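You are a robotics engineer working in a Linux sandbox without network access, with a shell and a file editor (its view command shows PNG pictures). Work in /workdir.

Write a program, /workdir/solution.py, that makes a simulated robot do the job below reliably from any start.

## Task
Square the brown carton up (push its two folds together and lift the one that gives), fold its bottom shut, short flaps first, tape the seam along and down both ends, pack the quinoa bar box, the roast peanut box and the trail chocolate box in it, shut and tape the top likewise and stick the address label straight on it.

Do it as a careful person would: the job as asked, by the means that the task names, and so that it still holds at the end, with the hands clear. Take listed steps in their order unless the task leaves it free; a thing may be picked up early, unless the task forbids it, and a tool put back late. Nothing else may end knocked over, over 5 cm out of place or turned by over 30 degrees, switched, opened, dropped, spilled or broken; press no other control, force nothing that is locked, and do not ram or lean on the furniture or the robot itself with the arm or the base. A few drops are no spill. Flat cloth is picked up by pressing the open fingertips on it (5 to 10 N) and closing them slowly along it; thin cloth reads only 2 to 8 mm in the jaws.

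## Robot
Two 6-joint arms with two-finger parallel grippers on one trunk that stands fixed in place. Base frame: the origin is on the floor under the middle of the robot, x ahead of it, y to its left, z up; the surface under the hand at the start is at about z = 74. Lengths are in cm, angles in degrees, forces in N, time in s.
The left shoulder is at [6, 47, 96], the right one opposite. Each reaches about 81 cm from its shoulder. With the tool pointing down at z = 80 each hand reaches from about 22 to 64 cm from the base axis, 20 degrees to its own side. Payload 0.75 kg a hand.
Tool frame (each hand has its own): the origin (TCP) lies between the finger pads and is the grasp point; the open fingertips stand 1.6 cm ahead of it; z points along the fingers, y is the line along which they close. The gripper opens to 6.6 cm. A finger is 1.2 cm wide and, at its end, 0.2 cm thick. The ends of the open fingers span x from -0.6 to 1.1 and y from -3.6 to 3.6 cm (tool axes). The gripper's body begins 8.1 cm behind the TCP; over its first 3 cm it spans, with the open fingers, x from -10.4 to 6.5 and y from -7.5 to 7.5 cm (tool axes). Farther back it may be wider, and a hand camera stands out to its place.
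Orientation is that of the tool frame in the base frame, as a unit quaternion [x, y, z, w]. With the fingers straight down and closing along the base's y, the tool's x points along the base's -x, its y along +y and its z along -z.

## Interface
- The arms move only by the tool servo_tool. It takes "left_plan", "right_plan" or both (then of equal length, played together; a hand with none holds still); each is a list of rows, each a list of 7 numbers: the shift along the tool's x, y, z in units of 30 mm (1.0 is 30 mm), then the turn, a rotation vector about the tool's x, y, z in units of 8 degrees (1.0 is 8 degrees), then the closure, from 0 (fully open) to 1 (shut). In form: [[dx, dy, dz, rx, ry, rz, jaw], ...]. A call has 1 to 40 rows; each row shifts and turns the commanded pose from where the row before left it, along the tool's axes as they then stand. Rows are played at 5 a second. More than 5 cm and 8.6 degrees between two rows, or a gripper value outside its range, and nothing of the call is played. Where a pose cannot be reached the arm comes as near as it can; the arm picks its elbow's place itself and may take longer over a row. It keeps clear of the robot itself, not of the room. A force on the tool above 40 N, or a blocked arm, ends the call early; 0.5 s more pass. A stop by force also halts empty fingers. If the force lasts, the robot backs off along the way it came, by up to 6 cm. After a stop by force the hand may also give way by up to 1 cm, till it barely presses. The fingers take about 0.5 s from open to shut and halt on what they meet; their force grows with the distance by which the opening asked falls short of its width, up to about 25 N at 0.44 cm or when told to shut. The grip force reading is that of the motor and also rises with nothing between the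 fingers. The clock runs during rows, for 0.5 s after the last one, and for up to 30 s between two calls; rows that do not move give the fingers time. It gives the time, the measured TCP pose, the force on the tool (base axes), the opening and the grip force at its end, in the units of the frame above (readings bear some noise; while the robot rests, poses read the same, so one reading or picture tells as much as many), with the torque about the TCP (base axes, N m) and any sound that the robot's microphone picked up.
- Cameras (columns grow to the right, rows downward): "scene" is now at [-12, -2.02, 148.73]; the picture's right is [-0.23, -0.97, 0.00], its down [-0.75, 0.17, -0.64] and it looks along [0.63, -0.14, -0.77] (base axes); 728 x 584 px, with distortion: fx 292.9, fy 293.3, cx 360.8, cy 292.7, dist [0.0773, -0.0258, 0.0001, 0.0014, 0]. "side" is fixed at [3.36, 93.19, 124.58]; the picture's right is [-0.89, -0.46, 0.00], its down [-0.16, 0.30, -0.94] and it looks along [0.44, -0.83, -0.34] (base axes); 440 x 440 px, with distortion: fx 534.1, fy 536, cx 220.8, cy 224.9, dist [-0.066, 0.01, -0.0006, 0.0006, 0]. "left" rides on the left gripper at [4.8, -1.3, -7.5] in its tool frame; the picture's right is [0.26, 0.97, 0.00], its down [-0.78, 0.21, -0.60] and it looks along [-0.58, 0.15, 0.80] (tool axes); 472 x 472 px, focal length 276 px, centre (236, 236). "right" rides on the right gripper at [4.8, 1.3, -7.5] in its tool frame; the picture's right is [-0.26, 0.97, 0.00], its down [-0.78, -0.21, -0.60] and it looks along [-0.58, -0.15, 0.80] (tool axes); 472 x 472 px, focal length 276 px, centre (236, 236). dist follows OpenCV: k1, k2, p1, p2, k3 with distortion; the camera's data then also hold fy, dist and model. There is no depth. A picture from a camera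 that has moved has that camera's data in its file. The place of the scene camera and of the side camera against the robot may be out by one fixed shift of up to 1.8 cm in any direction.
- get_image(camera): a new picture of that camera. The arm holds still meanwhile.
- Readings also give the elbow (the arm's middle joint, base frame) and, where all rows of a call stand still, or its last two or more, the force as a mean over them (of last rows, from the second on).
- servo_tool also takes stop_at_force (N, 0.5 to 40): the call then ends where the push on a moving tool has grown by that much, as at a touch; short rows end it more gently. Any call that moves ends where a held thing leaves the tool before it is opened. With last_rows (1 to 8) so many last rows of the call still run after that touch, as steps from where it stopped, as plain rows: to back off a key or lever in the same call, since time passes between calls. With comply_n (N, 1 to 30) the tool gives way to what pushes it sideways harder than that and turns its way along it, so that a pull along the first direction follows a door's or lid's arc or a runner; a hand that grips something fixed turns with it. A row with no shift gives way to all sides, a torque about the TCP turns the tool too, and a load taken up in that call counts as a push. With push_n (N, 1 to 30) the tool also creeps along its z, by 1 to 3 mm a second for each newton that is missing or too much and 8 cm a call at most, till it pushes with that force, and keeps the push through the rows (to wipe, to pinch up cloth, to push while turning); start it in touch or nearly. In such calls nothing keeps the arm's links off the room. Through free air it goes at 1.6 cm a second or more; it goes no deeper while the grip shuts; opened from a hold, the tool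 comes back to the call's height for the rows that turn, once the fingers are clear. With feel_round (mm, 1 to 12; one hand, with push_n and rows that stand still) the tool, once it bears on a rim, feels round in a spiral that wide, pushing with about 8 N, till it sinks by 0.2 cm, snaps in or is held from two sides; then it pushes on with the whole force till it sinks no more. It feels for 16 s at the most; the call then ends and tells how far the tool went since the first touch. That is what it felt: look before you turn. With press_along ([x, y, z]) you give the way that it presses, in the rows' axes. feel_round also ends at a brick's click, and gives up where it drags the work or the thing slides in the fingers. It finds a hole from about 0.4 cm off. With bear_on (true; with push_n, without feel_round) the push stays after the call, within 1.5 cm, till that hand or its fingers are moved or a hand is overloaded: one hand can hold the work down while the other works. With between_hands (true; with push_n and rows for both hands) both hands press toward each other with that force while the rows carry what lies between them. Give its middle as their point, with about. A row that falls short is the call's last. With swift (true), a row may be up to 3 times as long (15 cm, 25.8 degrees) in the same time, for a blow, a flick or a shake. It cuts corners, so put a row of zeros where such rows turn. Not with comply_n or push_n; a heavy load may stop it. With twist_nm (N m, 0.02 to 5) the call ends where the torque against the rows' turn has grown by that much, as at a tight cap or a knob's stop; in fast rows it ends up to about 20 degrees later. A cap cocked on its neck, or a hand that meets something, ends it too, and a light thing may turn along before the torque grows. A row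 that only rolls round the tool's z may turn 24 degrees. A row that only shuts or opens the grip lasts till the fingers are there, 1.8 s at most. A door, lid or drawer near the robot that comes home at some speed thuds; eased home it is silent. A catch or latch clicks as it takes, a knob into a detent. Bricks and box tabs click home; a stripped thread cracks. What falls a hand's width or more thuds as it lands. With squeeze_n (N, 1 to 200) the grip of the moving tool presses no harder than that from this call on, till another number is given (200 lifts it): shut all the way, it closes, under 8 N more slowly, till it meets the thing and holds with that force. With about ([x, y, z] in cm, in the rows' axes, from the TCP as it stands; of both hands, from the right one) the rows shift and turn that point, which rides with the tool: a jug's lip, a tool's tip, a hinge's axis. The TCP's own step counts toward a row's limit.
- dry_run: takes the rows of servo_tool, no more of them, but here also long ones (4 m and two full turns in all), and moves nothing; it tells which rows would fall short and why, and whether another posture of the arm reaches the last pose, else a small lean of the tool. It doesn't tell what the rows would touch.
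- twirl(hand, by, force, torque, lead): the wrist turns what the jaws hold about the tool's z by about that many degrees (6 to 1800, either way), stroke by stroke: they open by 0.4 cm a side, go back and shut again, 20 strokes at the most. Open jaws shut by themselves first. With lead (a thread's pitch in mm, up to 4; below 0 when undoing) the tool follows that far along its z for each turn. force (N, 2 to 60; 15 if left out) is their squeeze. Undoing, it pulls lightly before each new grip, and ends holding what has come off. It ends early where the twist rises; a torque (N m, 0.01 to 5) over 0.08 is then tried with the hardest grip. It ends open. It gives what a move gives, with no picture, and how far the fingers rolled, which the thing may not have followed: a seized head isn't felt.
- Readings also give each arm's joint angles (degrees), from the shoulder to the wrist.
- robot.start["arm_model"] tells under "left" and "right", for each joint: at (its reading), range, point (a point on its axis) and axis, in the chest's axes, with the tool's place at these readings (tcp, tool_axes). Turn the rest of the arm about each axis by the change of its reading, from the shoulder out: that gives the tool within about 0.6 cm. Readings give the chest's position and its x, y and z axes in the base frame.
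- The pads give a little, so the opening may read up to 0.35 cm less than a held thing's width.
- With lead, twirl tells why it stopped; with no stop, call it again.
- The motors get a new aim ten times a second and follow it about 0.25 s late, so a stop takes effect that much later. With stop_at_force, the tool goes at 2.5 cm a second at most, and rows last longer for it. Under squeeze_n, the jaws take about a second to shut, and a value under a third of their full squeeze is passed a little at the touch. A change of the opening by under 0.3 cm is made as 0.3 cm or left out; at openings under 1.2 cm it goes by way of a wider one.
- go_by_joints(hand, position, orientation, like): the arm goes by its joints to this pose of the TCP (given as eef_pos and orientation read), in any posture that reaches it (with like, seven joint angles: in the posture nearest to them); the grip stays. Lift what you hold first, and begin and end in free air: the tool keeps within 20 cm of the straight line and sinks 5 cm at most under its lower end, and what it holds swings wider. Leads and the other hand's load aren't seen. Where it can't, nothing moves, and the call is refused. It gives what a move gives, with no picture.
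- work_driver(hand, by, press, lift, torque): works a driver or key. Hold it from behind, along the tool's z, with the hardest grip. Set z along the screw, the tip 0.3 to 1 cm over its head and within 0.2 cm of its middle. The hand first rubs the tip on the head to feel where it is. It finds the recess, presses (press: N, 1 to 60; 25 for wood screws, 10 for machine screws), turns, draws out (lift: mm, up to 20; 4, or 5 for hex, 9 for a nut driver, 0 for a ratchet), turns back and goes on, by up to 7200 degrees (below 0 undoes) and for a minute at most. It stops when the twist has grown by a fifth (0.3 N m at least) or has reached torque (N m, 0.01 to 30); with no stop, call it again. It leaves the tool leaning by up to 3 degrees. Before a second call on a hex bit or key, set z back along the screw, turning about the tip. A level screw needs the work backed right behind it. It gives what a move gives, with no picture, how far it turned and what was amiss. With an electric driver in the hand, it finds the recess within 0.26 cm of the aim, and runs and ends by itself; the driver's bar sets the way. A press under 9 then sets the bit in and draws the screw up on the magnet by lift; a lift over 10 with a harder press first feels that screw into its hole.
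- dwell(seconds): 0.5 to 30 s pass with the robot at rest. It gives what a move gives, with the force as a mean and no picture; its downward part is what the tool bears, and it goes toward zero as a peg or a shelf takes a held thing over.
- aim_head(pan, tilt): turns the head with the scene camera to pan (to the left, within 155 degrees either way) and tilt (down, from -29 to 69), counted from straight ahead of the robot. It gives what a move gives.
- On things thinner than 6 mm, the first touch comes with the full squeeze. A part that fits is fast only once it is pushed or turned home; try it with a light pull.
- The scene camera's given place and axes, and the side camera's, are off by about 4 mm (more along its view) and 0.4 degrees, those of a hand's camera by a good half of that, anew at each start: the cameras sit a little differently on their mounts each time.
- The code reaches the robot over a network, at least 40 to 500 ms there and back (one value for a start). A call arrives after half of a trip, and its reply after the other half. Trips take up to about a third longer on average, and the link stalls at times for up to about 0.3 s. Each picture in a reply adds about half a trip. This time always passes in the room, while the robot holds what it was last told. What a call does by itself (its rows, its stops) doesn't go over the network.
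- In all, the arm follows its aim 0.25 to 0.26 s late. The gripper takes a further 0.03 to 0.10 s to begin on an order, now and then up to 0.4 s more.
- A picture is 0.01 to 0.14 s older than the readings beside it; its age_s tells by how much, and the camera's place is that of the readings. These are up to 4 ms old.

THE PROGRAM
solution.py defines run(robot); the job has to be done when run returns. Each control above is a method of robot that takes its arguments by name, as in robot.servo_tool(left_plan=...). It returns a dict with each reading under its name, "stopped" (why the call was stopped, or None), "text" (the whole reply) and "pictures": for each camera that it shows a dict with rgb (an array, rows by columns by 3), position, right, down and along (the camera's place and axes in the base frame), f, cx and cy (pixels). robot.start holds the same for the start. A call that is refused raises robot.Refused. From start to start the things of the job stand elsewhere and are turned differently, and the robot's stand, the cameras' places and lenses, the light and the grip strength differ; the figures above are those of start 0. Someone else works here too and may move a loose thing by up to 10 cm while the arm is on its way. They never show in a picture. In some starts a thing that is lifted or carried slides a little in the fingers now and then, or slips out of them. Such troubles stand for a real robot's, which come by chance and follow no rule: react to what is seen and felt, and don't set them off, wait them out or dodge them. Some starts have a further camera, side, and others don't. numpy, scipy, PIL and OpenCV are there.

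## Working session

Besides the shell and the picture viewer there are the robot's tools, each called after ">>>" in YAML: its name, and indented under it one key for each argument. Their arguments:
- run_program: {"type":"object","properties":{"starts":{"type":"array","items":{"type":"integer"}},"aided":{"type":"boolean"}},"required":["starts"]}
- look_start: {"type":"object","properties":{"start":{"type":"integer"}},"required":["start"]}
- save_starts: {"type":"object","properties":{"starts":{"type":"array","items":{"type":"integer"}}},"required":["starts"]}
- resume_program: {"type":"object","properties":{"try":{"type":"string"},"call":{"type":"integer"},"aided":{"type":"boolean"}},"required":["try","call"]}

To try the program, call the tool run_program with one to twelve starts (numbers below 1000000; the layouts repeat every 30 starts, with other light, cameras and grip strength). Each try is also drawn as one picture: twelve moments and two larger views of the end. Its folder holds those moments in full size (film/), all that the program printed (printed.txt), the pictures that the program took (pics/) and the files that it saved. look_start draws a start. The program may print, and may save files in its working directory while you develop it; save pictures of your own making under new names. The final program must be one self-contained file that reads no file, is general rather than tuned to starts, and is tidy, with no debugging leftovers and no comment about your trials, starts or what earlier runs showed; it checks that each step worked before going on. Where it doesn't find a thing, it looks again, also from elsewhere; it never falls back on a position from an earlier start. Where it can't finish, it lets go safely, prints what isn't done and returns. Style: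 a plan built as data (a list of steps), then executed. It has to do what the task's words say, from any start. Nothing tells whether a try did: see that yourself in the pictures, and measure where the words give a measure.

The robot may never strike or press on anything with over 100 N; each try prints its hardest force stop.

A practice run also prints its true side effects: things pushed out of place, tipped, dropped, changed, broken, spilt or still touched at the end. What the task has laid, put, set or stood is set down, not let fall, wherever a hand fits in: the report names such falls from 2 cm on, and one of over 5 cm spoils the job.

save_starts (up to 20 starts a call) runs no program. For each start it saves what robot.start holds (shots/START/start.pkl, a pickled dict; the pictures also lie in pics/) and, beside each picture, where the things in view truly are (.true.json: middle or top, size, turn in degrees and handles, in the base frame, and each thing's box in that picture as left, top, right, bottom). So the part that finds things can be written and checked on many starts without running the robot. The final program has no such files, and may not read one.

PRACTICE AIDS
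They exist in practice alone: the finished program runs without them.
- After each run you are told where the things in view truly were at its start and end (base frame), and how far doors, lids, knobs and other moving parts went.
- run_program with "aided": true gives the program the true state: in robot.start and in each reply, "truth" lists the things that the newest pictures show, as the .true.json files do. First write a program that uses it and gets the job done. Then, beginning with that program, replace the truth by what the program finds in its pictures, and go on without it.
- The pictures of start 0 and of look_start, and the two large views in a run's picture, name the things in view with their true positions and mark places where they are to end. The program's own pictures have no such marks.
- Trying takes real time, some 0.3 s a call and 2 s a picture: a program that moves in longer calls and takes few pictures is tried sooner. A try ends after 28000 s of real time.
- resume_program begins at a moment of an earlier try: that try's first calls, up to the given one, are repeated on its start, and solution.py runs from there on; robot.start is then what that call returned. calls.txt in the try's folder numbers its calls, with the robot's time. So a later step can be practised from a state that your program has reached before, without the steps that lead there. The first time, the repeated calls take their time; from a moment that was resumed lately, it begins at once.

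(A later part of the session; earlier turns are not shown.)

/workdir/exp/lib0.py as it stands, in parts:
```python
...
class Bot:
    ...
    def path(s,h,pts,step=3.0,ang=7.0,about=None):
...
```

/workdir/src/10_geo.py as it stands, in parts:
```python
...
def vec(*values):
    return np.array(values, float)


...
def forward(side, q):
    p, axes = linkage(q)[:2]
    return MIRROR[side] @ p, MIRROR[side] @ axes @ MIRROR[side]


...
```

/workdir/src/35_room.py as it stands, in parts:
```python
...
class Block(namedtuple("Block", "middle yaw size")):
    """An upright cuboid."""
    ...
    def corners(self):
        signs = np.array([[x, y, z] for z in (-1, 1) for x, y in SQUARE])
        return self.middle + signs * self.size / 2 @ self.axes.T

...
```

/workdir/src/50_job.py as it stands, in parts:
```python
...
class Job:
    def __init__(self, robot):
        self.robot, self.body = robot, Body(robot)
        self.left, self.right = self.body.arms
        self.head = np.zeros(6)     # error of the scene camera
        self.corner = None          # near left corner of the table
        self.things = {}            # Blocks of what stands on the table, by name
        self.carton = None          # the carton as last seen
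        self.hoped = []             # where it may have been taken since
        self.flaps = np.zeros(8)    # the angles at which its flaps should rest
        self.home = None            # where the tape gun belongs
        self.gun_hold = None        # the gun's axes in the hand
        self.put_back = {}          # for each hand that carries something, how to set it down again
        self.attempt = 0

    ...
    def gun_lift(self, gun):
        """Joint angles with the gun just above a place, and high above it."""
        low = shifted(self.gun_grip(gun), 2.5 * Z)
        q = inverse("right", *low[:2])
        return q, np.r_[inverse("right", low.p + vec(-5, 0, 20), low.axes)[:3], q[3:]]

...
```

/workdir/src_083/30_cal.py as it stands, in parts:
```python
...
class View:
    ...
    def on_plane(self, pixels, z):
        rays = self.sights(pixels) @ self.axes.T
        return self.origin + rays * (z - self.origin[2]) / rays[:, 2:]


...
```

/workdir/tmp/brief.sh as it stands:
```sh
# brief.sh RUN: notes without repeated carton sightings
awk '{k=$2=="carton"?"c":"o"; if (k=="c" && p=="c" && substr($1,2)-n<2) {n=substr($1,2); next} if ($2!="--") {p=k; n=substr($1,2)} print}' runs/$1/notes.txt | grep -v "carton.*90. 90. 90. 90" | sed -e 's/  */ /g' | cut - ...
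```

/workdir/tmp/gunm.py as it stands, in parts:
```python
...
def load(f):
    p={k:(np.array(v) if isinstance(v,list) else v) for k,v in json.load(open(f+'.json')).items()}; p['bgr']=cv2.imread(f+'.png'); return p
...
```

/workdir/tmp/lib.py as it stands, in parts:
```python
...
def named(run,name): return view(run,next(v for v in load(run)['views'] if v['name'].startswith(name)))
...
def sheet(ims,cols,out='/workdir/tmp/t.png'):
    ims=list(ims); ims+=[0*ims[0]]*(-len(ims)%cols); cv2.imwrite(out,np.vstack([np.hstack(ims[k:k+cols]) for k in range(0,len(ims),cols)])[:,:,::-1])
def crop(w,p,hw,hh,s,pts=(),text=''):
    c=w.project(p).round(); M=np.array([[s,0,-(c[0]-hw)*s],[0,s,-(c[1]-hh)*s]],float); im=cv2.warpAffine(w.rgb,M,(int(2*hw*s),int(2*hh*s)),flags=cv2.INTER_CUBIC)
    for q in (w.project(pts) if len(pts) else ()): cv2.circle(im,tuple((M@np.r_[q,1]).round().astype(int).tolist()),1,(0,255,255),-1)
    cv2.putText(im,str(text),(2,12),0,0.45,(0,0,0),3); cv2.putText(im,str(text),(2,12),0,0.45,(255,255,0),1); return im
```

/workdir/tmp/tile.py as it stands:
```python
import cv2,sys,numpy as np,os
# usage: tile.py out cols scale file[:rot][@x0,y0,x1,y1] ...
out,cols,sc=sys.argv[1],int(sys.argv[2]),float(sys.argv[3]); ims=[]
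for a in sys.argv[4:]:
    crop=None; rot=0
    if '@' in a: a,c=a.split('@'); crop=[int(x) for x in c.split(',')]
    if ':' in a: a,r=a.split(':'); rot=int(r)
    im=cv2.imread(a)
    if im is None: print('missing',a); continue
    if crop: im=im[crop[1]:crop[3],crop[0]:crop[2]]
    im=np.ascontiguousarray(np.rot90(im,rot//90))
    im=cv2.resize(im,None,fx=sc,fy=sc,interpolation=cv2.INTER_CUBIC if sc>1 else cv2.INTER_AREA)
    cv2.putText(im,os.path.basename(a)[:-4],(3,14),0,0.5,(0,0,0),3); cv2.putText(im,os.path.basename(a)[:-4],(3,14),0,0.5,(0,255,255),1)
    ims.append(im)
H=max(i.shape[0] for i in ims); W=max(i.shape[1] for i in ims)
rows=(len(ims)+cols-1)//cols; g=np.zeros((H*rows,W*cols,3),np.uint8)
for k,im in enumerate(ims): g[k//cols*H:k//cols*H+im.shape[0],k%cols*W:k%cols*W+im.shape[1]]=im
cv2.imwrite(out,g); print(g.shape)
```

```bash
cd /workdir && sh tmp/brief.sh 087_start13 170 | cut -c1-170 | sed -e 's/roller //' | head -75; ls runs/087_start13/*trouble*
```

```text
#323 -- 13 tape the bottom
#324 carton [ 42.2 -11.8 86.5] yaw 140 wall 87 q 0.60 [ 56. 52. -32. 93.] T [47.2, -5.7, 86.6] 140.0 90
#335 carton [ 42.2 -11.8 86.5] yaw 140 wall 87 q 0.58 [ 56. 52. -32. 95.] T [47.2, -5.7, 86.6] 140.0 90
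#349 (-13.8, 3.0, -15.0, -90.0) [-15.9 -0.4 3.8] true [-15.8 2.5 4.3] [-7. -2. -8.] 2.18 
#350 gauge [-0.5 0.4 3.8] q 10
#351 (-13.3, -4.2, -25.0, -90.0) [-15.4 -0.2 -3.9] true [-15. -1. -3.5] [-2. -1. -4.] 2.18 
#352 (-11.3, -4.2, -25.0, -90.0, 0.0) [-13.5 -0.4 -4.2] true [-13. -1.4 -3.8] [ 6. 1. -5.] 2.18 
#353 (-11.3, -4.2, -25.0, -90.0, 9.0) [-12.4 -0.5 -4.4] true [-12.2 -1.4 -4.2] [10. -4. -4.] 2.18 rip
#354 (-11.3, -0.5, -25.0, -90.0, 0.0) [-13.6 -0.5 -0.2] true [-13.3 -1.6 -0.1] [ 1. -1. -6.] 2.18 rip, rip
#355 (-11.8, 1.8, -12.5, -90.0) [-13.9 -0.4 1.9] true [-13.5 -1.6 2. ] [ 7. 2. -3.] 2.18 
#357 (-10.2, 0.8, 0.0, 0.0, 0.0) [-10.5 -0.1 2.1] true [-10.1 -1.3 2.2] [ 5. 3. -3.] 2.18 
#358 gauge [ 0.1 -0.2 -0.6] q 10
#360 (-10.2, 0.8, 0.0, 0.0, 0.0) [-10.2 -0. 2.5] true [-9.6 -0.7 2.7] [-3. -1. -5.] 2.18 
#361 (-10.2, 0.0, 0.0, 0.0, 12.0) [-10.2 0.3 1.1] true [-9.7 -0.4 1.2] [1. 1. 8.] 2.18 rip
#362 (-10.2, 0.0, 0.0, 0.0, 12.0) [-10.2 0.3 1.1] true [-9.7 -0.4 1.2] [2. 0. 8.] 2.18 
#363 (-7.6, 0.0, 2.7, 0.0, 12.0) [-8.3 0.2 0.8] true [-7.4 -0.3 1.2] [4. 0. 5.] 2.18 rip
#364 (-5.2, 0.0, 5.5, 0.0, 12.0) [-5.2 0.1 0.8] true [-4.4 -0.2 1.2] [4. 1. 5.] 2.18 rip
#365 (-2.8, 0.0, 8.3, 0.0, 12.0) [-3. 0. 0.7] true [-2.3 -0.3 1.2] [2. 2. 4.] 2.18 rip
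#367 gauge [ 0.3 -0. -0.4] q 9
#368 (-0.3, 0.0, 12.6, 0.0, 12.0) [-0.2 0.1 0.8] true [ 0.7 -0. 1.2] [ 0. -1. -0.] 2.18 rip, rip
#369 (2.3, 0.0, 17.1, 0.0, 12.0) [ 1.8 -0.4 0.8] true [ 2.6 -0.2 1.2] [-1. -4. 7.] 2.18 rip
#370 (4.9, 0.0, 22.9, 0.0, 12.0) [ 4.8 -0.3 0.7] true [ 5.8 -0.1 1.2] [-0. -4. 3.] 2.18 rip
#371 (7.5, 0.0, 31.2, 0.0, 12.0) [ 7.9 -0.1 0.9] true [ 8.8 -0. 1.2] [-1. -3. 2.] 2.18 rip, rip
#372 (10.1, 0.0, 39.3, 0.0, 12.0) [10.4 -0.3 0.7] true [11.2 -0.1 1.2] [-0. -4. 2.] 2.18 rip
#373 (12.5, 0.0, 50.0) 0.5 [13.4 -0.3 1.6] true [14.4 0.1 1.9] [-0. -4. -5.] 2.18 
#375 (12.2, 0.0, 56.0, 90.0) 0.5 [14.3 -0.6 0.7] true [15.3 -0.4 0.9] [ 0. -3. -5.] 2.18 
#376 (11.8, -1.9, 62.0, 90.0) 0.5 [14.1 -0.9 -0.9] true [15.1 -0.6 -0.8] [ 0. -1. -3.] 2.18 
#377 (11.3, -1.9, 62.0, 90.0, 0.0) 0.5 [12. -0.5 -1.6] true [13.1 -0.2 -1.5] [-0. -4. -4.] 2.18 rip
#378 (11.3, -1.9, 62.0, 90.0, 7.0) 0.5 [11.8 -0.4 -1.6] true [13.1 -0. -1.7] [-5. -2. -4.] 2.18 
#379 (11.3, -5.7, 62.0, 90.0, 0.0) 0.5 [11.7 -0.5 -5.9] true [13.4 -0.2 -6.5] [ 1. -3. -5.] 2.22 rip
#380 (11.8, -4.0, 36.0, 90.0) 0.5 [12.3 -0.2 -4. ] true [13.9 -0.3 -3.9] [-1. -2. -4.] 2.22 snap
#381 (0.0, 8.0, 10.0) 0.5 [-0.6 0. 9.5] true [ 0.5 -0.6 10.2] [-3. -3. -7.] 2.18 
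#384 TROUBLE the move was stopped: stopped in row 26 (right hand): the held thing left the tool; the commanded pose is now the measured one [('tape', 'self.put_gun()'), (
#391 carton [ 42.4 -11.8 86.5] yaw 139 wall 87 q 0.55 [68. 16. 92. 94.] T [47.3, -5.6, 86.6] 140.0 90
#403 carton [ 42.3 -11.8 86.5] yaw 140 wall 87 q 0.55 [ 68. 17. -32. 92.] T [47.3, -5.6, 86.6] 140.0 90
#417 (-13.8, 3.0, -15.0, -90.0) [-15.9 -0.3 3.8] true [-15.9 2.6 4.3] [-6. -1. -6.] 2.18 thud
#418 gauge [-0.6 0.4 3.9] q 11
#419 (-13.3, -4.2, -25.0, -90.0) [-15.6 -0.3 -3.7] true [-15.1 -1.6 -3.7] [ 0. 0. -3.] 2.18 
#420 (-11.3, -4.2, -25.0, -90.0, 0.0) [-13.5 -0.3 -4.2] true [-12.9 -1.9 -4.1] [ 8. 2. -4.] 2.18 
#421 (-11.3, -4.2, -25.0, -90.0, 9.0) [-12.6 -0.4 -4.3] true [-12.2 -1.8 -4.3] [ 8. -3. -5.] 2.18 rip
#422 (-11.3, -0.5, -25.0, -90.0, 0.0) [-13.9 -0.2 -0.4] true [-13.5 -1.7 -0.4] [ 5. -0. -6.] 2.18 rip, rip
#423 (-11.8, 1.8, -12.5, -90.0) [-13.8 -0.2 2. ] true [-13.6 -1.9 1.8] [ 7. 1. -3.] 2.18 
#425 (-10.2, 0.8, 0.0, 0.0, 0.0) [-10.5 -0.1 2.2] true [-10.1 -1.8 2. ] [ 6. 1. -3.] 2.18 
#426 gauge [ 0.4 -0.3 -1. ] q 9
#428 (-10.2, 0.8, 0.0, 0.0, 0.0) [-10.3 -0. 2.5] true [-9.8 -0.6 2.4] [-3. -1. -6.] 2.18 
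#429 (-10.2, 0.0, 0.0, 0.0, 12.0) [-10.3 -0. 1.4] true [-9.5 -0.5 1.2] [ 1. 0. 11.] 2.18 rip
#430 (-10.2, 0.0, 0.0, 0.0, 12.0) [-10.2 0.1 1.3] true [-9.4 -0.2 1.2] [ 1. -1. 10.] 2.18 
#431 (-7.6, 0.0, 2.7, 0.0, 12.0) [-8.1 0.3 1.1] true [-7.4 -0.1 1.2] [3. 0. 6.] 2.18 rip
#432 (-5.2, 0.0, 5.5, 0.0, 12.0) [-5.4 0.2 0.8] true [-4.6 -0.2 1.2] [5. 2. 4.] 2.18 rip
#433 (-2.8, 0.0, 8.3, 0.0, 12.0) [-2.8 0.1 0.7] true [-2.1 -0.3 1.2] [5. 2. 4.] 2.18 rip
#435 gauge [ 0.1 -0.2 -0.2] q 8
#436 (-0.3, 0.0, 12.6, 0.0, 12.0) [-0.3 -0. 0.8] true [ 0.5 -0.2 1.2] [3. 1. 3.] 2.18 rip, rip
#437 (2.3, 0.0, 17.1, 0.0, 12.0) [ 1.9 -0.3 0.7] true [ 2.5 -0.2 1.2] [-0. -2. 6.] 2.18 rip
#438 (4.9, 0.0, 22.9, 0.0, 12.0) [ 5.2 -0.2 0.7] true [ 6.1 -0.1 1.2] [-1. -3. 2.] 2.18 rip, rip
#439 (7.5, 0.0, 31.2, 0.0, 12.0) [ 7.8 -0.3 0.8] true [ 8.5 -0.2 1.2] [-0. -4. 2.] 2.18 rip
#440 (10.1, 0.0, 39.3, 0.0, 12.0) [10.3 -0.2 0.7] true [11.3 -0. 1.1] [-0. -4. 2.] 2.18 rip
#441 (12.5, 0.0, 50.0) 0.5 [13.2 -0.3 1.5] true [14.3 0.2 1.7] [ 0. -4. -5.] 2.18 
#443 (12.2, 0.0, 56.0, 90.0) 0.5 [14.1 -0.5 0.7] true [15.1 -0.1 0.8] [ 1. -2. -6.] 2.18 
#444 (11.8, -1.9, 62.0, 90.0) 0.5 [13.8 -0.8 -1. ] true [15. -0.4 -1. ] [-1. 0. -2.] 2.18 
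#445 (11.3, -1.9, 62.0, 90.0, 0.0) 0.5 [12. -0.3 -1.4] true [13.2 0.1 -1.6] [ 0. -3. -4.] 2.18 
#446 (11.3, -1.9, 62.0, 90.0, 7.0) 0.5 [11.7 -0.2 -1.4] true [13.2 0.1 -1.8] [-4. 0. -3.] 2.22 rip
#447 (11.3, -5.7, 62.0, 90.0, 0.0) 0.5 [11.8 -0.4 -6. ] true [13.5 0. -6.8] [ 1. -1. -4.] 2.22 rip
#448 (11.8, -4.0, 36.0, 90.0) 0.5 [12.4 -0.1 -4.1] true [14. -0.2 -4. ] [ 0. -4. -4.] 2.22 snap
#449 (0.0, 8.0, 10.0) 0.5 [-0.6 0.3 9.7] true [ 0.7 -0.4 10.3] [-3. -2. -7.] 2.22 
#461 taped [1 1 1 1 1 1 1 1 1 1 1 1 1]
#463 taped [1 1 1 1 1 1 1 1 1 1 1 1 1]
#464 -- 14 turn the carton over
#471 carton [44.2 -8.5 85.4] yaw -100 wall 90 q 0.33 [] T [45.1, 0.0, 85.4] -98.0 93
#479 carton [38.8 -0.6 79.4] yaw -3 wall 88 q 0.44 [ 5. 8. 4. -4.] T [38.6, 7.4, 79.2] -2.0 90
#479 -- 15 spread the top flaps
#484 hold L lag[0.5 0.5 0.1] F[ 4. -7. -2.] R lag[ 0.5 -0.4 -0.1] F[1. 3. 2.] T [38.2, 7.2, 79.2] -3.0 90 bt=-70 ft=-18 lw=87 bb=90 lb=90 fb=90 rw=87
#490 carton [38.9 -1. 79.4] yaw -5 wall 86 q 0.54 [ -3. -38. 6. -4.] T [38.7, 7.1, 79.2] -3.0 90 ft=-7
#490 -- 16 pack the quinoa bar box
#532 -- 17 pack the roast peanut box
#533 carton [38.8 -0.9 79.4] yaw -4 wall 87 q 0.54 [ -2. -38. 4. -4.] T [38.7, 7.1, 79.2] -3.0 90 ft=-7
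runs/087_start13/385strouble.png
```

View /workdir/runs/087_start13/film.png

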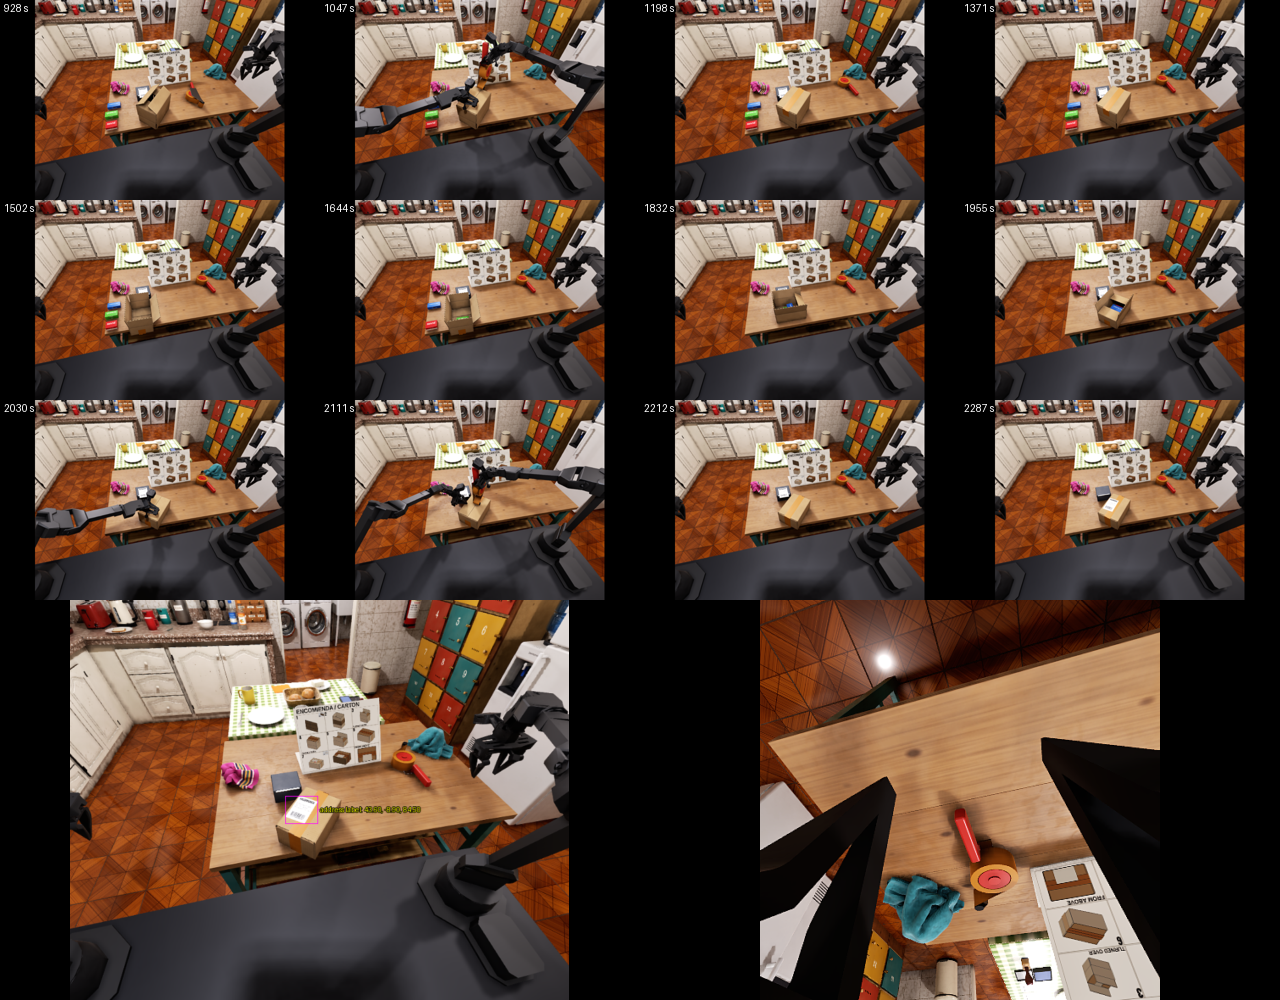

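```bash
cd /workdir && R=runs/087_start13; ls $R | tr '\n' ' '; python3 tmp/tile.py tmp/a.png 3 1.5 $R/385strouble.png@250,20,650,400 $R/392s.png@250,20,650,400 $R/402s.png@250,20,650,400; python3 - <<'E'
import pickle,numpy as np
for run,a,b in (('087_start13',381,402),('064_start0',244,247)):
  L=pickle.load(open(f'runs/{run}/log.pkl','rb'))
  for e in L['log']:
    if a<=e['n']<=b:
        r=e['r']; print(e['n'],e['k'],r['time_s'],r['right_eef_pos'],r['right_joint angles'],r['right_force'],r['right_opening'],r['right_finger_force'],r.get('heard'),(r['stopped'] or '')[:60])
L=pickle.load(open(f'runs/087_start13/log.pkl','rb'))
for v in L['views']:
    if 384<int(v['name'][:3])<404: print(v['name'],v['truth'].get('red tape gun'))
for e in L['log']:
    if 490<=e['n']<=532:
        r=e['r']; print(e['n'],r['left_eef_pos'],r['left_opening'],r['right_eef_pos'],r.get('heard'))
E
```

```text
324s.png 325s.png 334s.png 335s.png 338s.png 339s.png 342r.png 350s.png 358s.png 367s.png 385strouble.png 391s.png 392s.png 402s.png 403s.png 406s.png 407s.png 410r.png 418s.png 426s.png 435s.png 460s.png 461s.png 463r.png 465s.png 471s.png 472s.png 479s.png 484shold.png 490s.png 491s.png 493l.png 498s.png 504s.png 512s.png 520s.png 522l.png 531l.png 533s.png 534s.png 536l.png 545l.png 547s.png 548s.png 550l.png 559l.png 561s.png 566shold.png 572s.png 580s.png 592shold.png 596s.png 608shold.png 612s.png 623shold.png 627s.png 635s.png 658shold.png 662s.png 663s.png 666s.png 667s.png 670r.png 678s.png 686s.png 695s.png 720s.png 721s.png 723r.png 725s.png 726s.png 732s.png 744s.png calls.txt film film.png log.pkl notes.txt pics printed.txt solution.py (570, 1800, 3)
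381 servo_tool 1110.7 [42.87, -10.38, 121.03] [47.0, 2.1, 0.0, 73.8, -7.3, 51.8, -5.2] [-3.2, -3.0, -7.3] 2.18 33.7 None 
382 servo_tool 1113.3 [42.77, -10.3, 121.02] [47.0, 2.1, 0.0, 73.8, -6.9, 51.8, -5.3] [-3.0, -3.5, -6.7] 2.18 32.3 None 
383 servo_tool 1119.0 [42.76, -10.3, 121.02] [47.0, 2.1, 0.0, 73.8, -6.8, 51.8, -5.3] [-2.4, -2.6, -7.6] 2.18 33.6 None 
384 servo_tool 1124.9 [64.66, -40.31, 111.57] [2.1, 13.5, 0.0, 78.9, 23.6, 34.2, 67.6] [-0.2, -1.4, 1.5] 0.0 25.6 thud stopped in row 26 (right hand): the held thing left the tool
386 servo_tool 1126.5 [64.68, -40.29, 111.61] [2.1, 13.5, 0.0, 78.8, 23.8, 34.1, 67.5] [1.6, 0.4, 0.5] 0.0 25.6 None 
387 servo_tool 1128.6 [64.68, -40.29, 111.61] [2.1, 13.5, 0.0, 78.8, 23.8, 34.1, 67.5] [0.8, 0.4, 1.1] 0.0 25.6 None 
388 servo_tool 1130.9 [64.68, -40.28, 111.61] [2.1, 13.5, 0.0, 78.8, 23.8, 34.1, 67.5] [2.6, -0.1, 0.8] 0.0 25.8 None 
389 servo_tool 1133.2 [59.7, -42.01, 116.66] [-0.2, 3.2, 0.0, 83.5, 24.0, 39.3, 67.3] [4.4, 0.3, 1.8] 1.99 0.0 None 
390 servo_tool 1138.8 [30.74, -62.48, 104.14] [-30.4, -13.2, 0.0, 107.9, -2.4, 84.4, -30.8] [0.9, 1.0, 0.7] 6.59 0.0 None 
393 servo_tool 1151.3 [61.39, -43.11, 82.56] [1.5, 44.9, 0.0, 66.2, 8.0, 63.1, 112.9] [1.3, -1.2, 1.6] 6.59 0.0 None 
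394 servo_tool 1153.4 [61.9, -42.5, 76.78] [2.1, 51.9, 0.0, 64.4, 8.2, 58.5, 112.3] [-5.1, -1.1, 1.4] 6.59 0.0 None 
395 servo_tool 1154.8 [62.13, -42.11, 76.82] [2.4, 51.9, 0.0, 64.4, 8.7, 57.9, 111.7] [0.5, 1.1, 1.0] 2.18 33.1 None 
396 servo_tool 1163.8 [49.28, -65.32, 102.72] [-22.3, 22.4, 0.0, 65.3, -1.5, 92.1, 92.9] [1.1, -0.6, -5.9] 2.18 33.3 None 
397 servo_tool 1172.7 [48.61, -66.65, 104.31] [-23.8, 22.2, 0.0, 62.5, -2.2, 94.7, -13.9] [4.7, -1.6, -4.4] 2.18 32.3 None 
398 servo_tool 1181.7 [38.99, -66.6, 90.41] [-39.1, 1.3, 0.0, 124.8, 28.8, 35.6, -62.2] [-1.2, -0.2, 0.6] 2.18 32.7 None 
399 servo_tool 1188.8 [57.84, -68.53, 77.95] [-23.5, 47.3, 0.0, 71.4, 3.3, 50.7, -27.5] [-8.1, 2.0, 8.5] 2.18 33.0 None 
400 servo_tool 1191.7 [56.72, -68.03, 82.61] [-23.5, 41.2, 0.0, 73.2, 3.2, 56.0, -27.1] [5.0, -3.1, -0.8] 6.55 0.0 None 
401 servo_tool 1197.4 [30.41, -62.1, 104.3] [-30.3, -14.7, 0.0, 109.1, -2.0, 83.8, -30.7] [3.5, -2.0, 0.7] 6.55 0.0 None 
244 servo_tool 553.5 [47.78, -76.7, 106.7] [-41.5, -0.4, 0.0, 114.1, 95.2, 16.0, 64.0] [1.2, -1.0, -6.4] 2.18 24.6 None 
245 servo_tool 556.9 [47.78, -76.7, 106.7] [-41.5, -0.4, 0.0, 114.1, 95.2, 16.0, 64.0] [1.2, -1.4, -5.6] 2.18 25.0 None 
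246 servo_tool 563.4 [58.61, -44.29, 112.25] [-12.8, 6.8, 0.0, 93.1, 68.9, 50.2, -13.9] [1.0, 0.6, 0.6] 0.0 19.4 None stopped in row 27 (right hand): the held thing left the tool
385strouble.png {'name': 'red tape gun', 'centre': [67.0, -35.0, 76.8], 'size': [30.7, 12.5, 5.8], 'yaw': 75.0, 'tilt': 174, 'foot_top_z': [72.6, 81.0], 'handles': [[62.9, -43.5, 76.1]]}
391s.png None
392s.png None
402s.png None
403s.png None
492 [46.92, 22.97, 82.89] 6.59 [30.79, -62.32, 103.69] None
494 [46.89, 21.55, 77.06] 6.59 [30.79, -62.32, 103.69] None
495 [46.97, 21.35, 77.08] 0.0 [30.79, -62.32, 103.69] None
496 [46.77, 22.73, 82.78] 6.59 [30.79, -62.32, 103.69] None
497 [29.55, 44.98, 104.32] 6.59 [30.79, -62.32, 103.69] None
499 [48.41, 16.17, 80.32] 3.9 [30.78, -62.33, 103.69] None
500 [48.37, 15.79, 79.3] 3.94 [30.78, -62.33, 103.69] None
501 [46.43, 19.1, 79.35] 3.86 [30.78, -62.33, 103.69] None
502 [47.63, 19.07, 83.92] 3.9 [30.78, -62.33, 103.69] None
503 [29.33, 44.89, 104.1] 6.59 [30.78, -62.33, 103.69] None
505 [47.03, 20.14, 96.6] 3.9 [30.78, -62.34, 103.69] None
506 [47.14, 17.42, 80.48] 3.9 [30.78, -62.34, 103.69] None
507 [46.73, 17.43, 79.42] 3.98 [30.78, -62.34, 103.69] None
508 [44.8, 20.78, 79.51] 3.86 [30.78, -62.34, 103.69] None
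509 [46.16, 21.0, 84.07] 3.9 [30.79, -62.34, 103.69] None
510 [31.66, 41.56, 102.97] 6.59 [30.79, -62.34, 103.7] None
511 [29.16, 44.9, 104.09] 6.59 [30.79, -62.34, 103.7] None
513 [42.52, 23.37, 96.75] 3.94 [30.79, -62.34, 103.7] None
514 [43.59, 21.14, 80.86] 3.94 [30.79, -62.34, 103.7] None
515 [43.57, 21.12, 79.27] 3.98 [30.79, -62.34, 103.7] None
516 [47.94, 20.28, 79.27] 3.94 [30.79, -62.34, 103.7] None
517 [47.97, 20.39, 84.1] 3.94 [30.79, -62.34, 103.7] None
518 [32.94, 40.15, 102.24] 6.59 [30.79, -62.34, 103.7] None
519 [29.29, 44.81, 103.89] 6.59 [30.79, -62.34, 103.7] None
521 [48.26, 21.37, 82.76] 6.59 [30.79, -62.34, 103.7] None
523 [48.13, 19.94, 77.12] 6.59 [30.79, -62.34, 103.7] None
524 [48.2, 19.87, 77.05] 4.72 [30.79, -62.34, 103.7] None
525 [47.83, 20.75, 80.58] 4.72 [30.79, -62.34, 103.7] None
526 [36.28, -0.98, 87.9] 4.72 [30.79, -62.34, 103.7] None
527 [36.24, -0.97, 80.74] 4.72 [30.79, -62.34, 103.7] None
528 [36.28, -0.94, 78.05] 4.72 [30.79, -62.34, 103.7] None
529 [36.25, -0.91, 77.87] 5.42 [30.79, -62.34, 103.7] None
530 [36.44, -1.08, 87.51] 5.42 [30.79, -62.34, 103.7] None
532 [29.23, 44.87, 103.76] 6.59 [30.79, -62.34, 103.7] None
```

View /workdir/tmp/a.png

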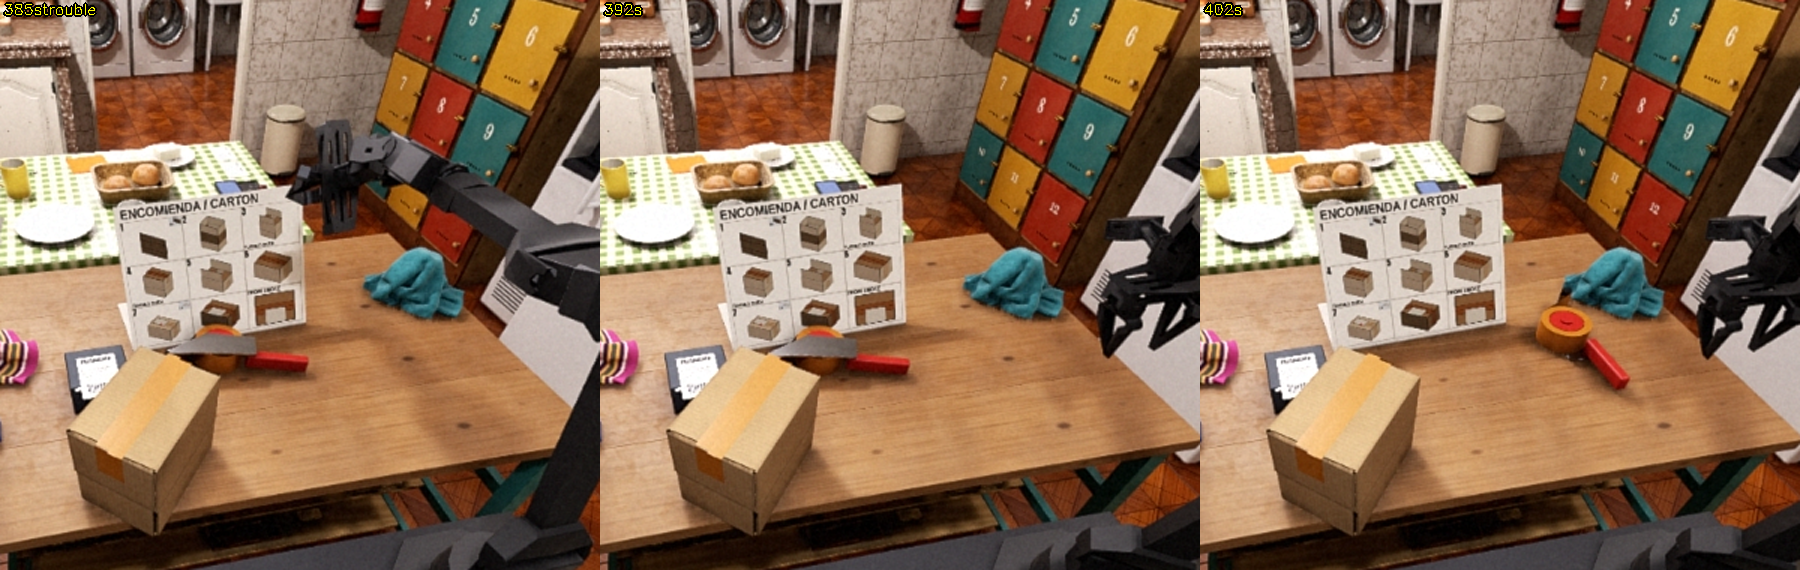

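```bash
cd /workdir && R=runs/087_start13; python3 - <<'E'
import sys
sys.path.insert(0,'/workdir/tmp')
from lib import *
run='087_start13'; L=load(run); v=named(run,'385s'); W=v.meta['world']
job=Job.__new__(Job); home=Block(*W['home'][1:]); q1=job.gun_lift(home)[1]; q0=vec(47.0, 2.1, 73.8, -6.8, 51.8, -5.3)
for t in np.linspace(0,1,9):
    p,A=forward('right',q0+(q1-q0)*t); print(p,p+A@v.meta['lever'],(A@W['gun_hold'])[2])
# board corners by two views
a=named('083_start13','295s'); print('foot',a.on_plane([[250+135/1.5,20+348/1.5],[250+306/1.5,20+325/1.5]],74))
for z in (95,100,105): print('top',a.on_plane([[250+118/1.5,20+200/1.5],[250+301/1.5,20+185/1.5]],z))
ims=[]
for n in ('491s','493l','498s','504s','512s','520s','522l','534s'):
    w=named(run,n); nxt=L['views'][[x['name'] for x in L['views']].index(w.meta['name'])+1]['world']['things'].get('quinoa bar box')
    print(n,nxt and nxt[1:],w.meta['truth'].get('quinoa bar box'))
    pts=Block(*nxt[1:]).corners() if nxt else ()
    ims.append(crop(w,vec(46,20,77),50,50,4,pts,n) if n[3]=='s' else crop(w,vec(46,20,77),200,200,1,pts,n))
sheet(ims,4)
E
```

```text
[ 42.8 -10.3 121. ] [ 42.9 -11.2 101.5] [-1.   0.2 -0. ]
[ 48.5 -14.5 118.6] [ 45.2 -10.2  99.9] [-1.  -0.1 -0. ]
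[ 53.8 -19.9 116.4] [ 49.6  -9.7 100.4] [-0.9 -0.4  0. ]
[ 58.5 -26.4 114.3] [ 56.2 -11.1 102.5] [-0.7 -0.6  0.2]
[ 62.1 -34.  112.2] [ 64.5 -15.9 105.5] [-0.5 -0.8  0.4]
[ 64.6 -42.6 110.2] [ 72.9 -25.  108.7] [-0.2 -0.8  0.5]
[ 65.7 -51.9 108.1] [ 79.5 -38.6 111.2] [ 0.  -0.7  0.7]
[ 65.  -61.7 106. ] [ 82.4 -55.7 112.3] [ 0.2 -0.5  0.9]
[ 62.5 -71.6 103.8] [ 80.2 -74.4 111.4] [ 0.3 -0.2  0.9]
foot [[ 76.3 -15.3  74. ]
 [ 75.6 -56.6  74. ]]
top [[104.9 -17.4  95. ]
 [102.5 -62.   95. ]]
top [[ 93.9 -16.  100. ]
 [ 91.7 -56.4 100. ]]
top [[ 83.  -14.6 105. ]
 [ 81.  -50.9 105. ]]
491s (array([47.3, 20.6, 75.9]), np.float64(90.0), array([9. , 4.8, 3.8])) {'name': 'quinoa bar box', 'centre': [46.6, 21.1, 75.9], 'size': [9.0, 4.8, 3.8], 'yaw': -89.0, 'tilt': 0, 'foot_top_z': [74.0, 77.8]}
493l (array([47.5, 13. , 75.9]), np.float64(92.4), array([9. , 4.8, 3.8])) {'name': 'quinoa bar box', 'centre': [47.2, 13.8, 75.9], 'size': [9.0, 4.8, 3.8], 'yaw': -87.0, 'tilt': 0, 'foot_top_z': [74.0, 77.8]}
498s (array([47.6, 15.3, 75.9]), np.float64(92.4), array([9. , 4.8, 3.8])) {'name': 'quinoa bar box', 'centre': [47.2, 13.8, 75.9], 'size': [9.0, 4.8, 3.8], 'yaw': -87.0, 'tilt': 0, 'foot_top_z': [74.0, 77.8]}
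504s (array([46.1, 16.7, 75.9]), np.float64(94.4), array([9. , 4.8, 3.8])) {'name': 'quinoa bar box', 'centre': [45.5, 17.1, 75.9], 'size': [9.0, 4.8, 3.8], 'yaw': -84.0, 'tilt': 0, 'foot_top_z': [74.0, 77.8]}
512s (array([44.3, 20.1, 75.9]), np.float64(95.2), array([9. , 4.8, 3.8])) {'name': 'quinoa bar box', 'centre': [43.7, 20.5, 75.9], 'size': [9.0, 4.8, 3.8], 'yaw': -83.0, 'tilt': 0, 'foot_top_z': [74.0, 77.8]}
520s (array([48.8, 19.2, 75.9]), np.float64(94.8), array([9. , 4.8, 3.8])) {'name': 'quinoa bar box', 'centre': [48.1, 19.7, 75.9], 'size': [9.0, 4.8, 3.8], 'yaw': -84.0, 'tilt': 0, 'foot_top_z': [74.0, 77.8]}
522l None {'name': 'quinoa bar box', 'centre': [48.1, 19.7, 75.9], 'size': [9.0, 4.8, 3.8], 'yaw': -84.0, 'tilt': 0, 'foot_top_z': [74.0, 77.8]}
534s None {'name': 'quinoa bar box', 'centre': [36.0, -1.5, 76.5], 'size': [9.0, 4.8, 3.8], 'yaw': -92.0, 'tilt': 6, 'foot_top_z': [74.4, 78.7]}
```

View /workdir/tmp/t.png

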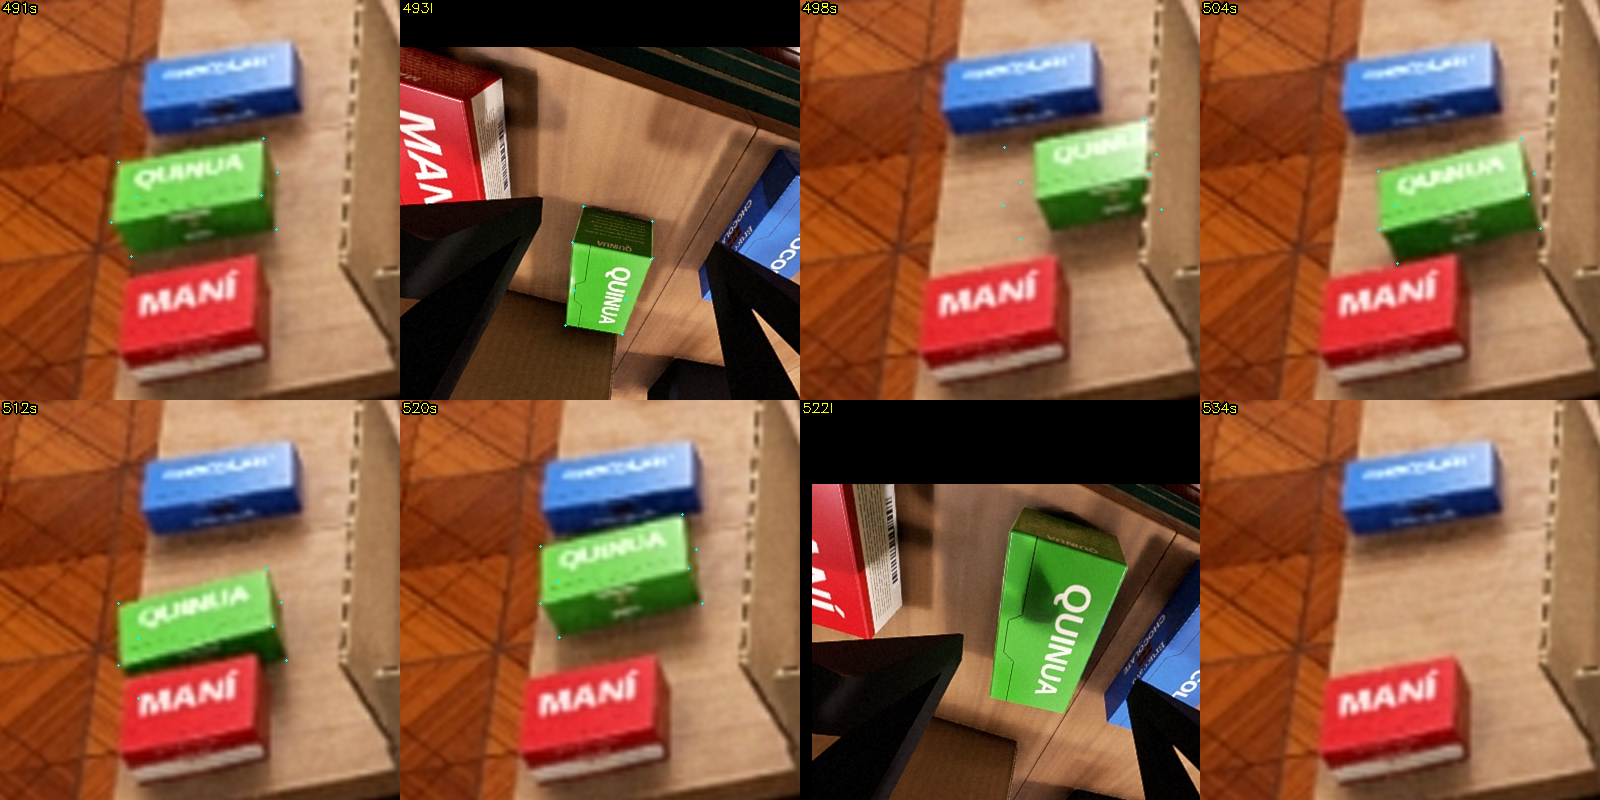

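```bash
cd /workdir && for r in runs/07[0-9]* runs/08*; do [ -f $r/notes.txt ] && grep -A3 -h "(-13.8, 3.0" $r/notes.txt | grep -v "carton\|^--" | sed -e 's/  */ /g' -e 's/(.*) //' -e 's/roller//' | cut -c1-52 | awk -v r=$(basename $r) '{printf "%s | ", $0; if (NR%3==0) print r}'; done | grep true | head -40
```

```text
#236  [-15.2 -0.4 3.8] true [-15.1 2.9 4.4] [-8. -0. | #237 gauge [-0.3 0.7 3. ] q 15 | #239  [-14.8 -0.5 -3.3] true [-13.7 -0.3 -2.6] [-1.  | 070_start0
#237  [-15.3 -0.2 3.4] true [-15.1 3.2 4.2] [-6. 0.  | #238 gauge [-0.2 0.6 2.9] q 11 | #240  [-15. -0.2 -3.4] true [-13.8 0.3 -2.3] [ 1. -1 | 071_start0
#518  [-15.4 -0.2 3.6] true [-14.9 2.8 4.3] [-5. -1. | #519 gauge [-0.5 0.2 2.9] q 11 | #521  [-15.1 -0.1 -2.5] true [-14.3 -0. -2.1] [ 1. - | 071_start0
#237  [-15.3 0.2 3.4] true [-14.7 -0.2 3.5] [-6. 0.  | #238 gauge [ 0.2 0.3 -0.5] q 13 | #240  [-14.9 -0. -3.2] true [-14. 0.1 -2.8] [-1. -0. | 072_start0
#348  [-15.3 0.1 3.6] true [-14.9 1.5 3.9] [-6. 0. - | #349 gauge [0.1 0.4 1.2] q 12 | #351  [-14.9 -0.1 -3. ] true [-14. 0.2 -2.2] [ 0. -0 | 072_start0
#283  [-15.1 -0.2 3.9] true [-14.8 -0.3 4. ] [-9. -1 | #284 gauge [0.2 0.4 0.2] q 10 | #286  [-14.7 -0.3 -4. ] true [-14.3 -0.6 -3.6] [10.  | 073_start3
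#292  [-16. -0.4 3.6] true [-16.8 3.1 4.3] [-8. -1.  | #293 gauge [-0.1 0.5 3.4] q 10 | #294  [-15.8 -0.2 -3.6] true [-16. -0.1 -2.9] [-0. - | 076_start1
#390  [-16.2 -0.5 3.8] true [-17. 3.1 4.2] [-5. -0.  | #391 gauge [-0. 0.5 3.5] q 10 | #392  [-15.9 -0.5 -3.5] true [-15.9 -0.3 -2.7] [ 0.  | 076_start1
#777  [-16.4 -0.5 3.6] true [-17. 2.9 4.4] [-6. -1.  | #778 gauge [-0.5 0.5 3.4] q 12 | #779  [-15.9 -0.4 -3.6] true [-15.9 -0.5 -3. ] [ 0.  | 076_start1
#272  [-15.8 -0.2 3.4] true [-15.6 0.6 3.9] [-6. -0. | #273 gauge [-0.3 0.6 1.7] q 12 | #274  [-15.6 -0.2 -3.9] true [-14.8 -0.9 -3.5] [ 1.  | 081_start6
#278  [-15.9 -0.3 3.5] true [-15.3 -1.4 3.6] [-6. 0. | #279 gauge [ 0.7 0.2 -0.3] q 12 | #280  [-15.7 -0.3 -3.7] true [-15.1 -1. -3.7] [-0. - | 081_start6
#344  [-15.8 -0.2 3.4] true [-15.4 -0.8 3.5] [-2. 1. | #345 gauge [0.1 0.7 0.3] q 13 | #346  [-15.2 -0.3 -3.9] true [-14.4 -1.3 -3.7] [ 2.  | 081_start6
#350  [-15.9 -0.2 3.5] true [-15. -1.2 3.8] [-6. -0. | #351 gauge [ 0.7 0.4 -0.2] q 12 | #352  [-15.3 -0.3 -3.7] true [-14.5 -0.8 -3.5] [ 1.  | 081_start6
#416  [-15.7 -0.4 3.7] true [-15.4 -1.5 4.1] [-4. -1 | #417 gauge [-0.3 0.5 -0.2] q 12 | #418  [-15.3 -0.3 -4.1] true [-14.6 -1.3 -3.8] [ 4.  | 081_start6
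#484  [-16.1 -0.4 3.4] true [-15.6 -2.1 2.6] [-8. -0 | #485 gauge [ 0.6 0.2 -0.4] q 12 | #486  [-15.8 -0.4 -4.4] true [-15.3 -1.6 -4.5] [ 5.  | 081_start6
#492  [-16.2 -0.3 3.3] true [-15.9 -1.3 3. ] [-7. 1. | #493 gauge [ 0.9 0.3 -0.2] q 12 | #494  [-15.9 -0.5 -3.9] true [-15.6 -1.5 -4.1] [ 4.  | 081_start6
#498 -0.9  [-16.2 -1.1 3.2] true [-15.8 -2.2 2.9] [  | #499 gauge [0.8 0.2 0.1] q 11 | #500 -0.9  [-15.7 -1.2 -4.3] true [-15.3 -2.4 -4.7]  | 081_start6
#504 0.9  [-16.1 0.6 3.3] true [-15.7 -0.4 2.8] [-7. | #505 gauge [ 1. 0.4 -0.2] q 11 | #506 0.9  [-15.7 0.7 -4.6] true [-15.3 -0.3 -5.1] [  | 081_start6
#349  [-15.9 -0.4 3.8] true [-15.8 2.5 4.3] [-7. -2. | #350 gauge [-0.5 0.4 3.8] q 10 | #351  [-15.4 -0.2 -3.9] true [-15. -1. -3.5] [-2. -1 | 087_start13
#417  [-15.9 -0.3 3.8] true [-15.9 2.6 4.3] [-6. -1. | #418 gauge [-0.6 0.4 3.9] q 11 | #419  [-15.6 -0.3 -3.7] true [-15.1 -1.6 -3.7] [ 0.  | 087_start13
#677  [-15.8 -0.2 3.5] true [-15.8 1.5 3.8] [-5. -1. | #678 gauge [-0.2 0.4 2.7] q 13 | #679  [-15.7 -0.1 -3.7] true [-15.3 -0.9 -3.3] [-5.  | 087_start13
```

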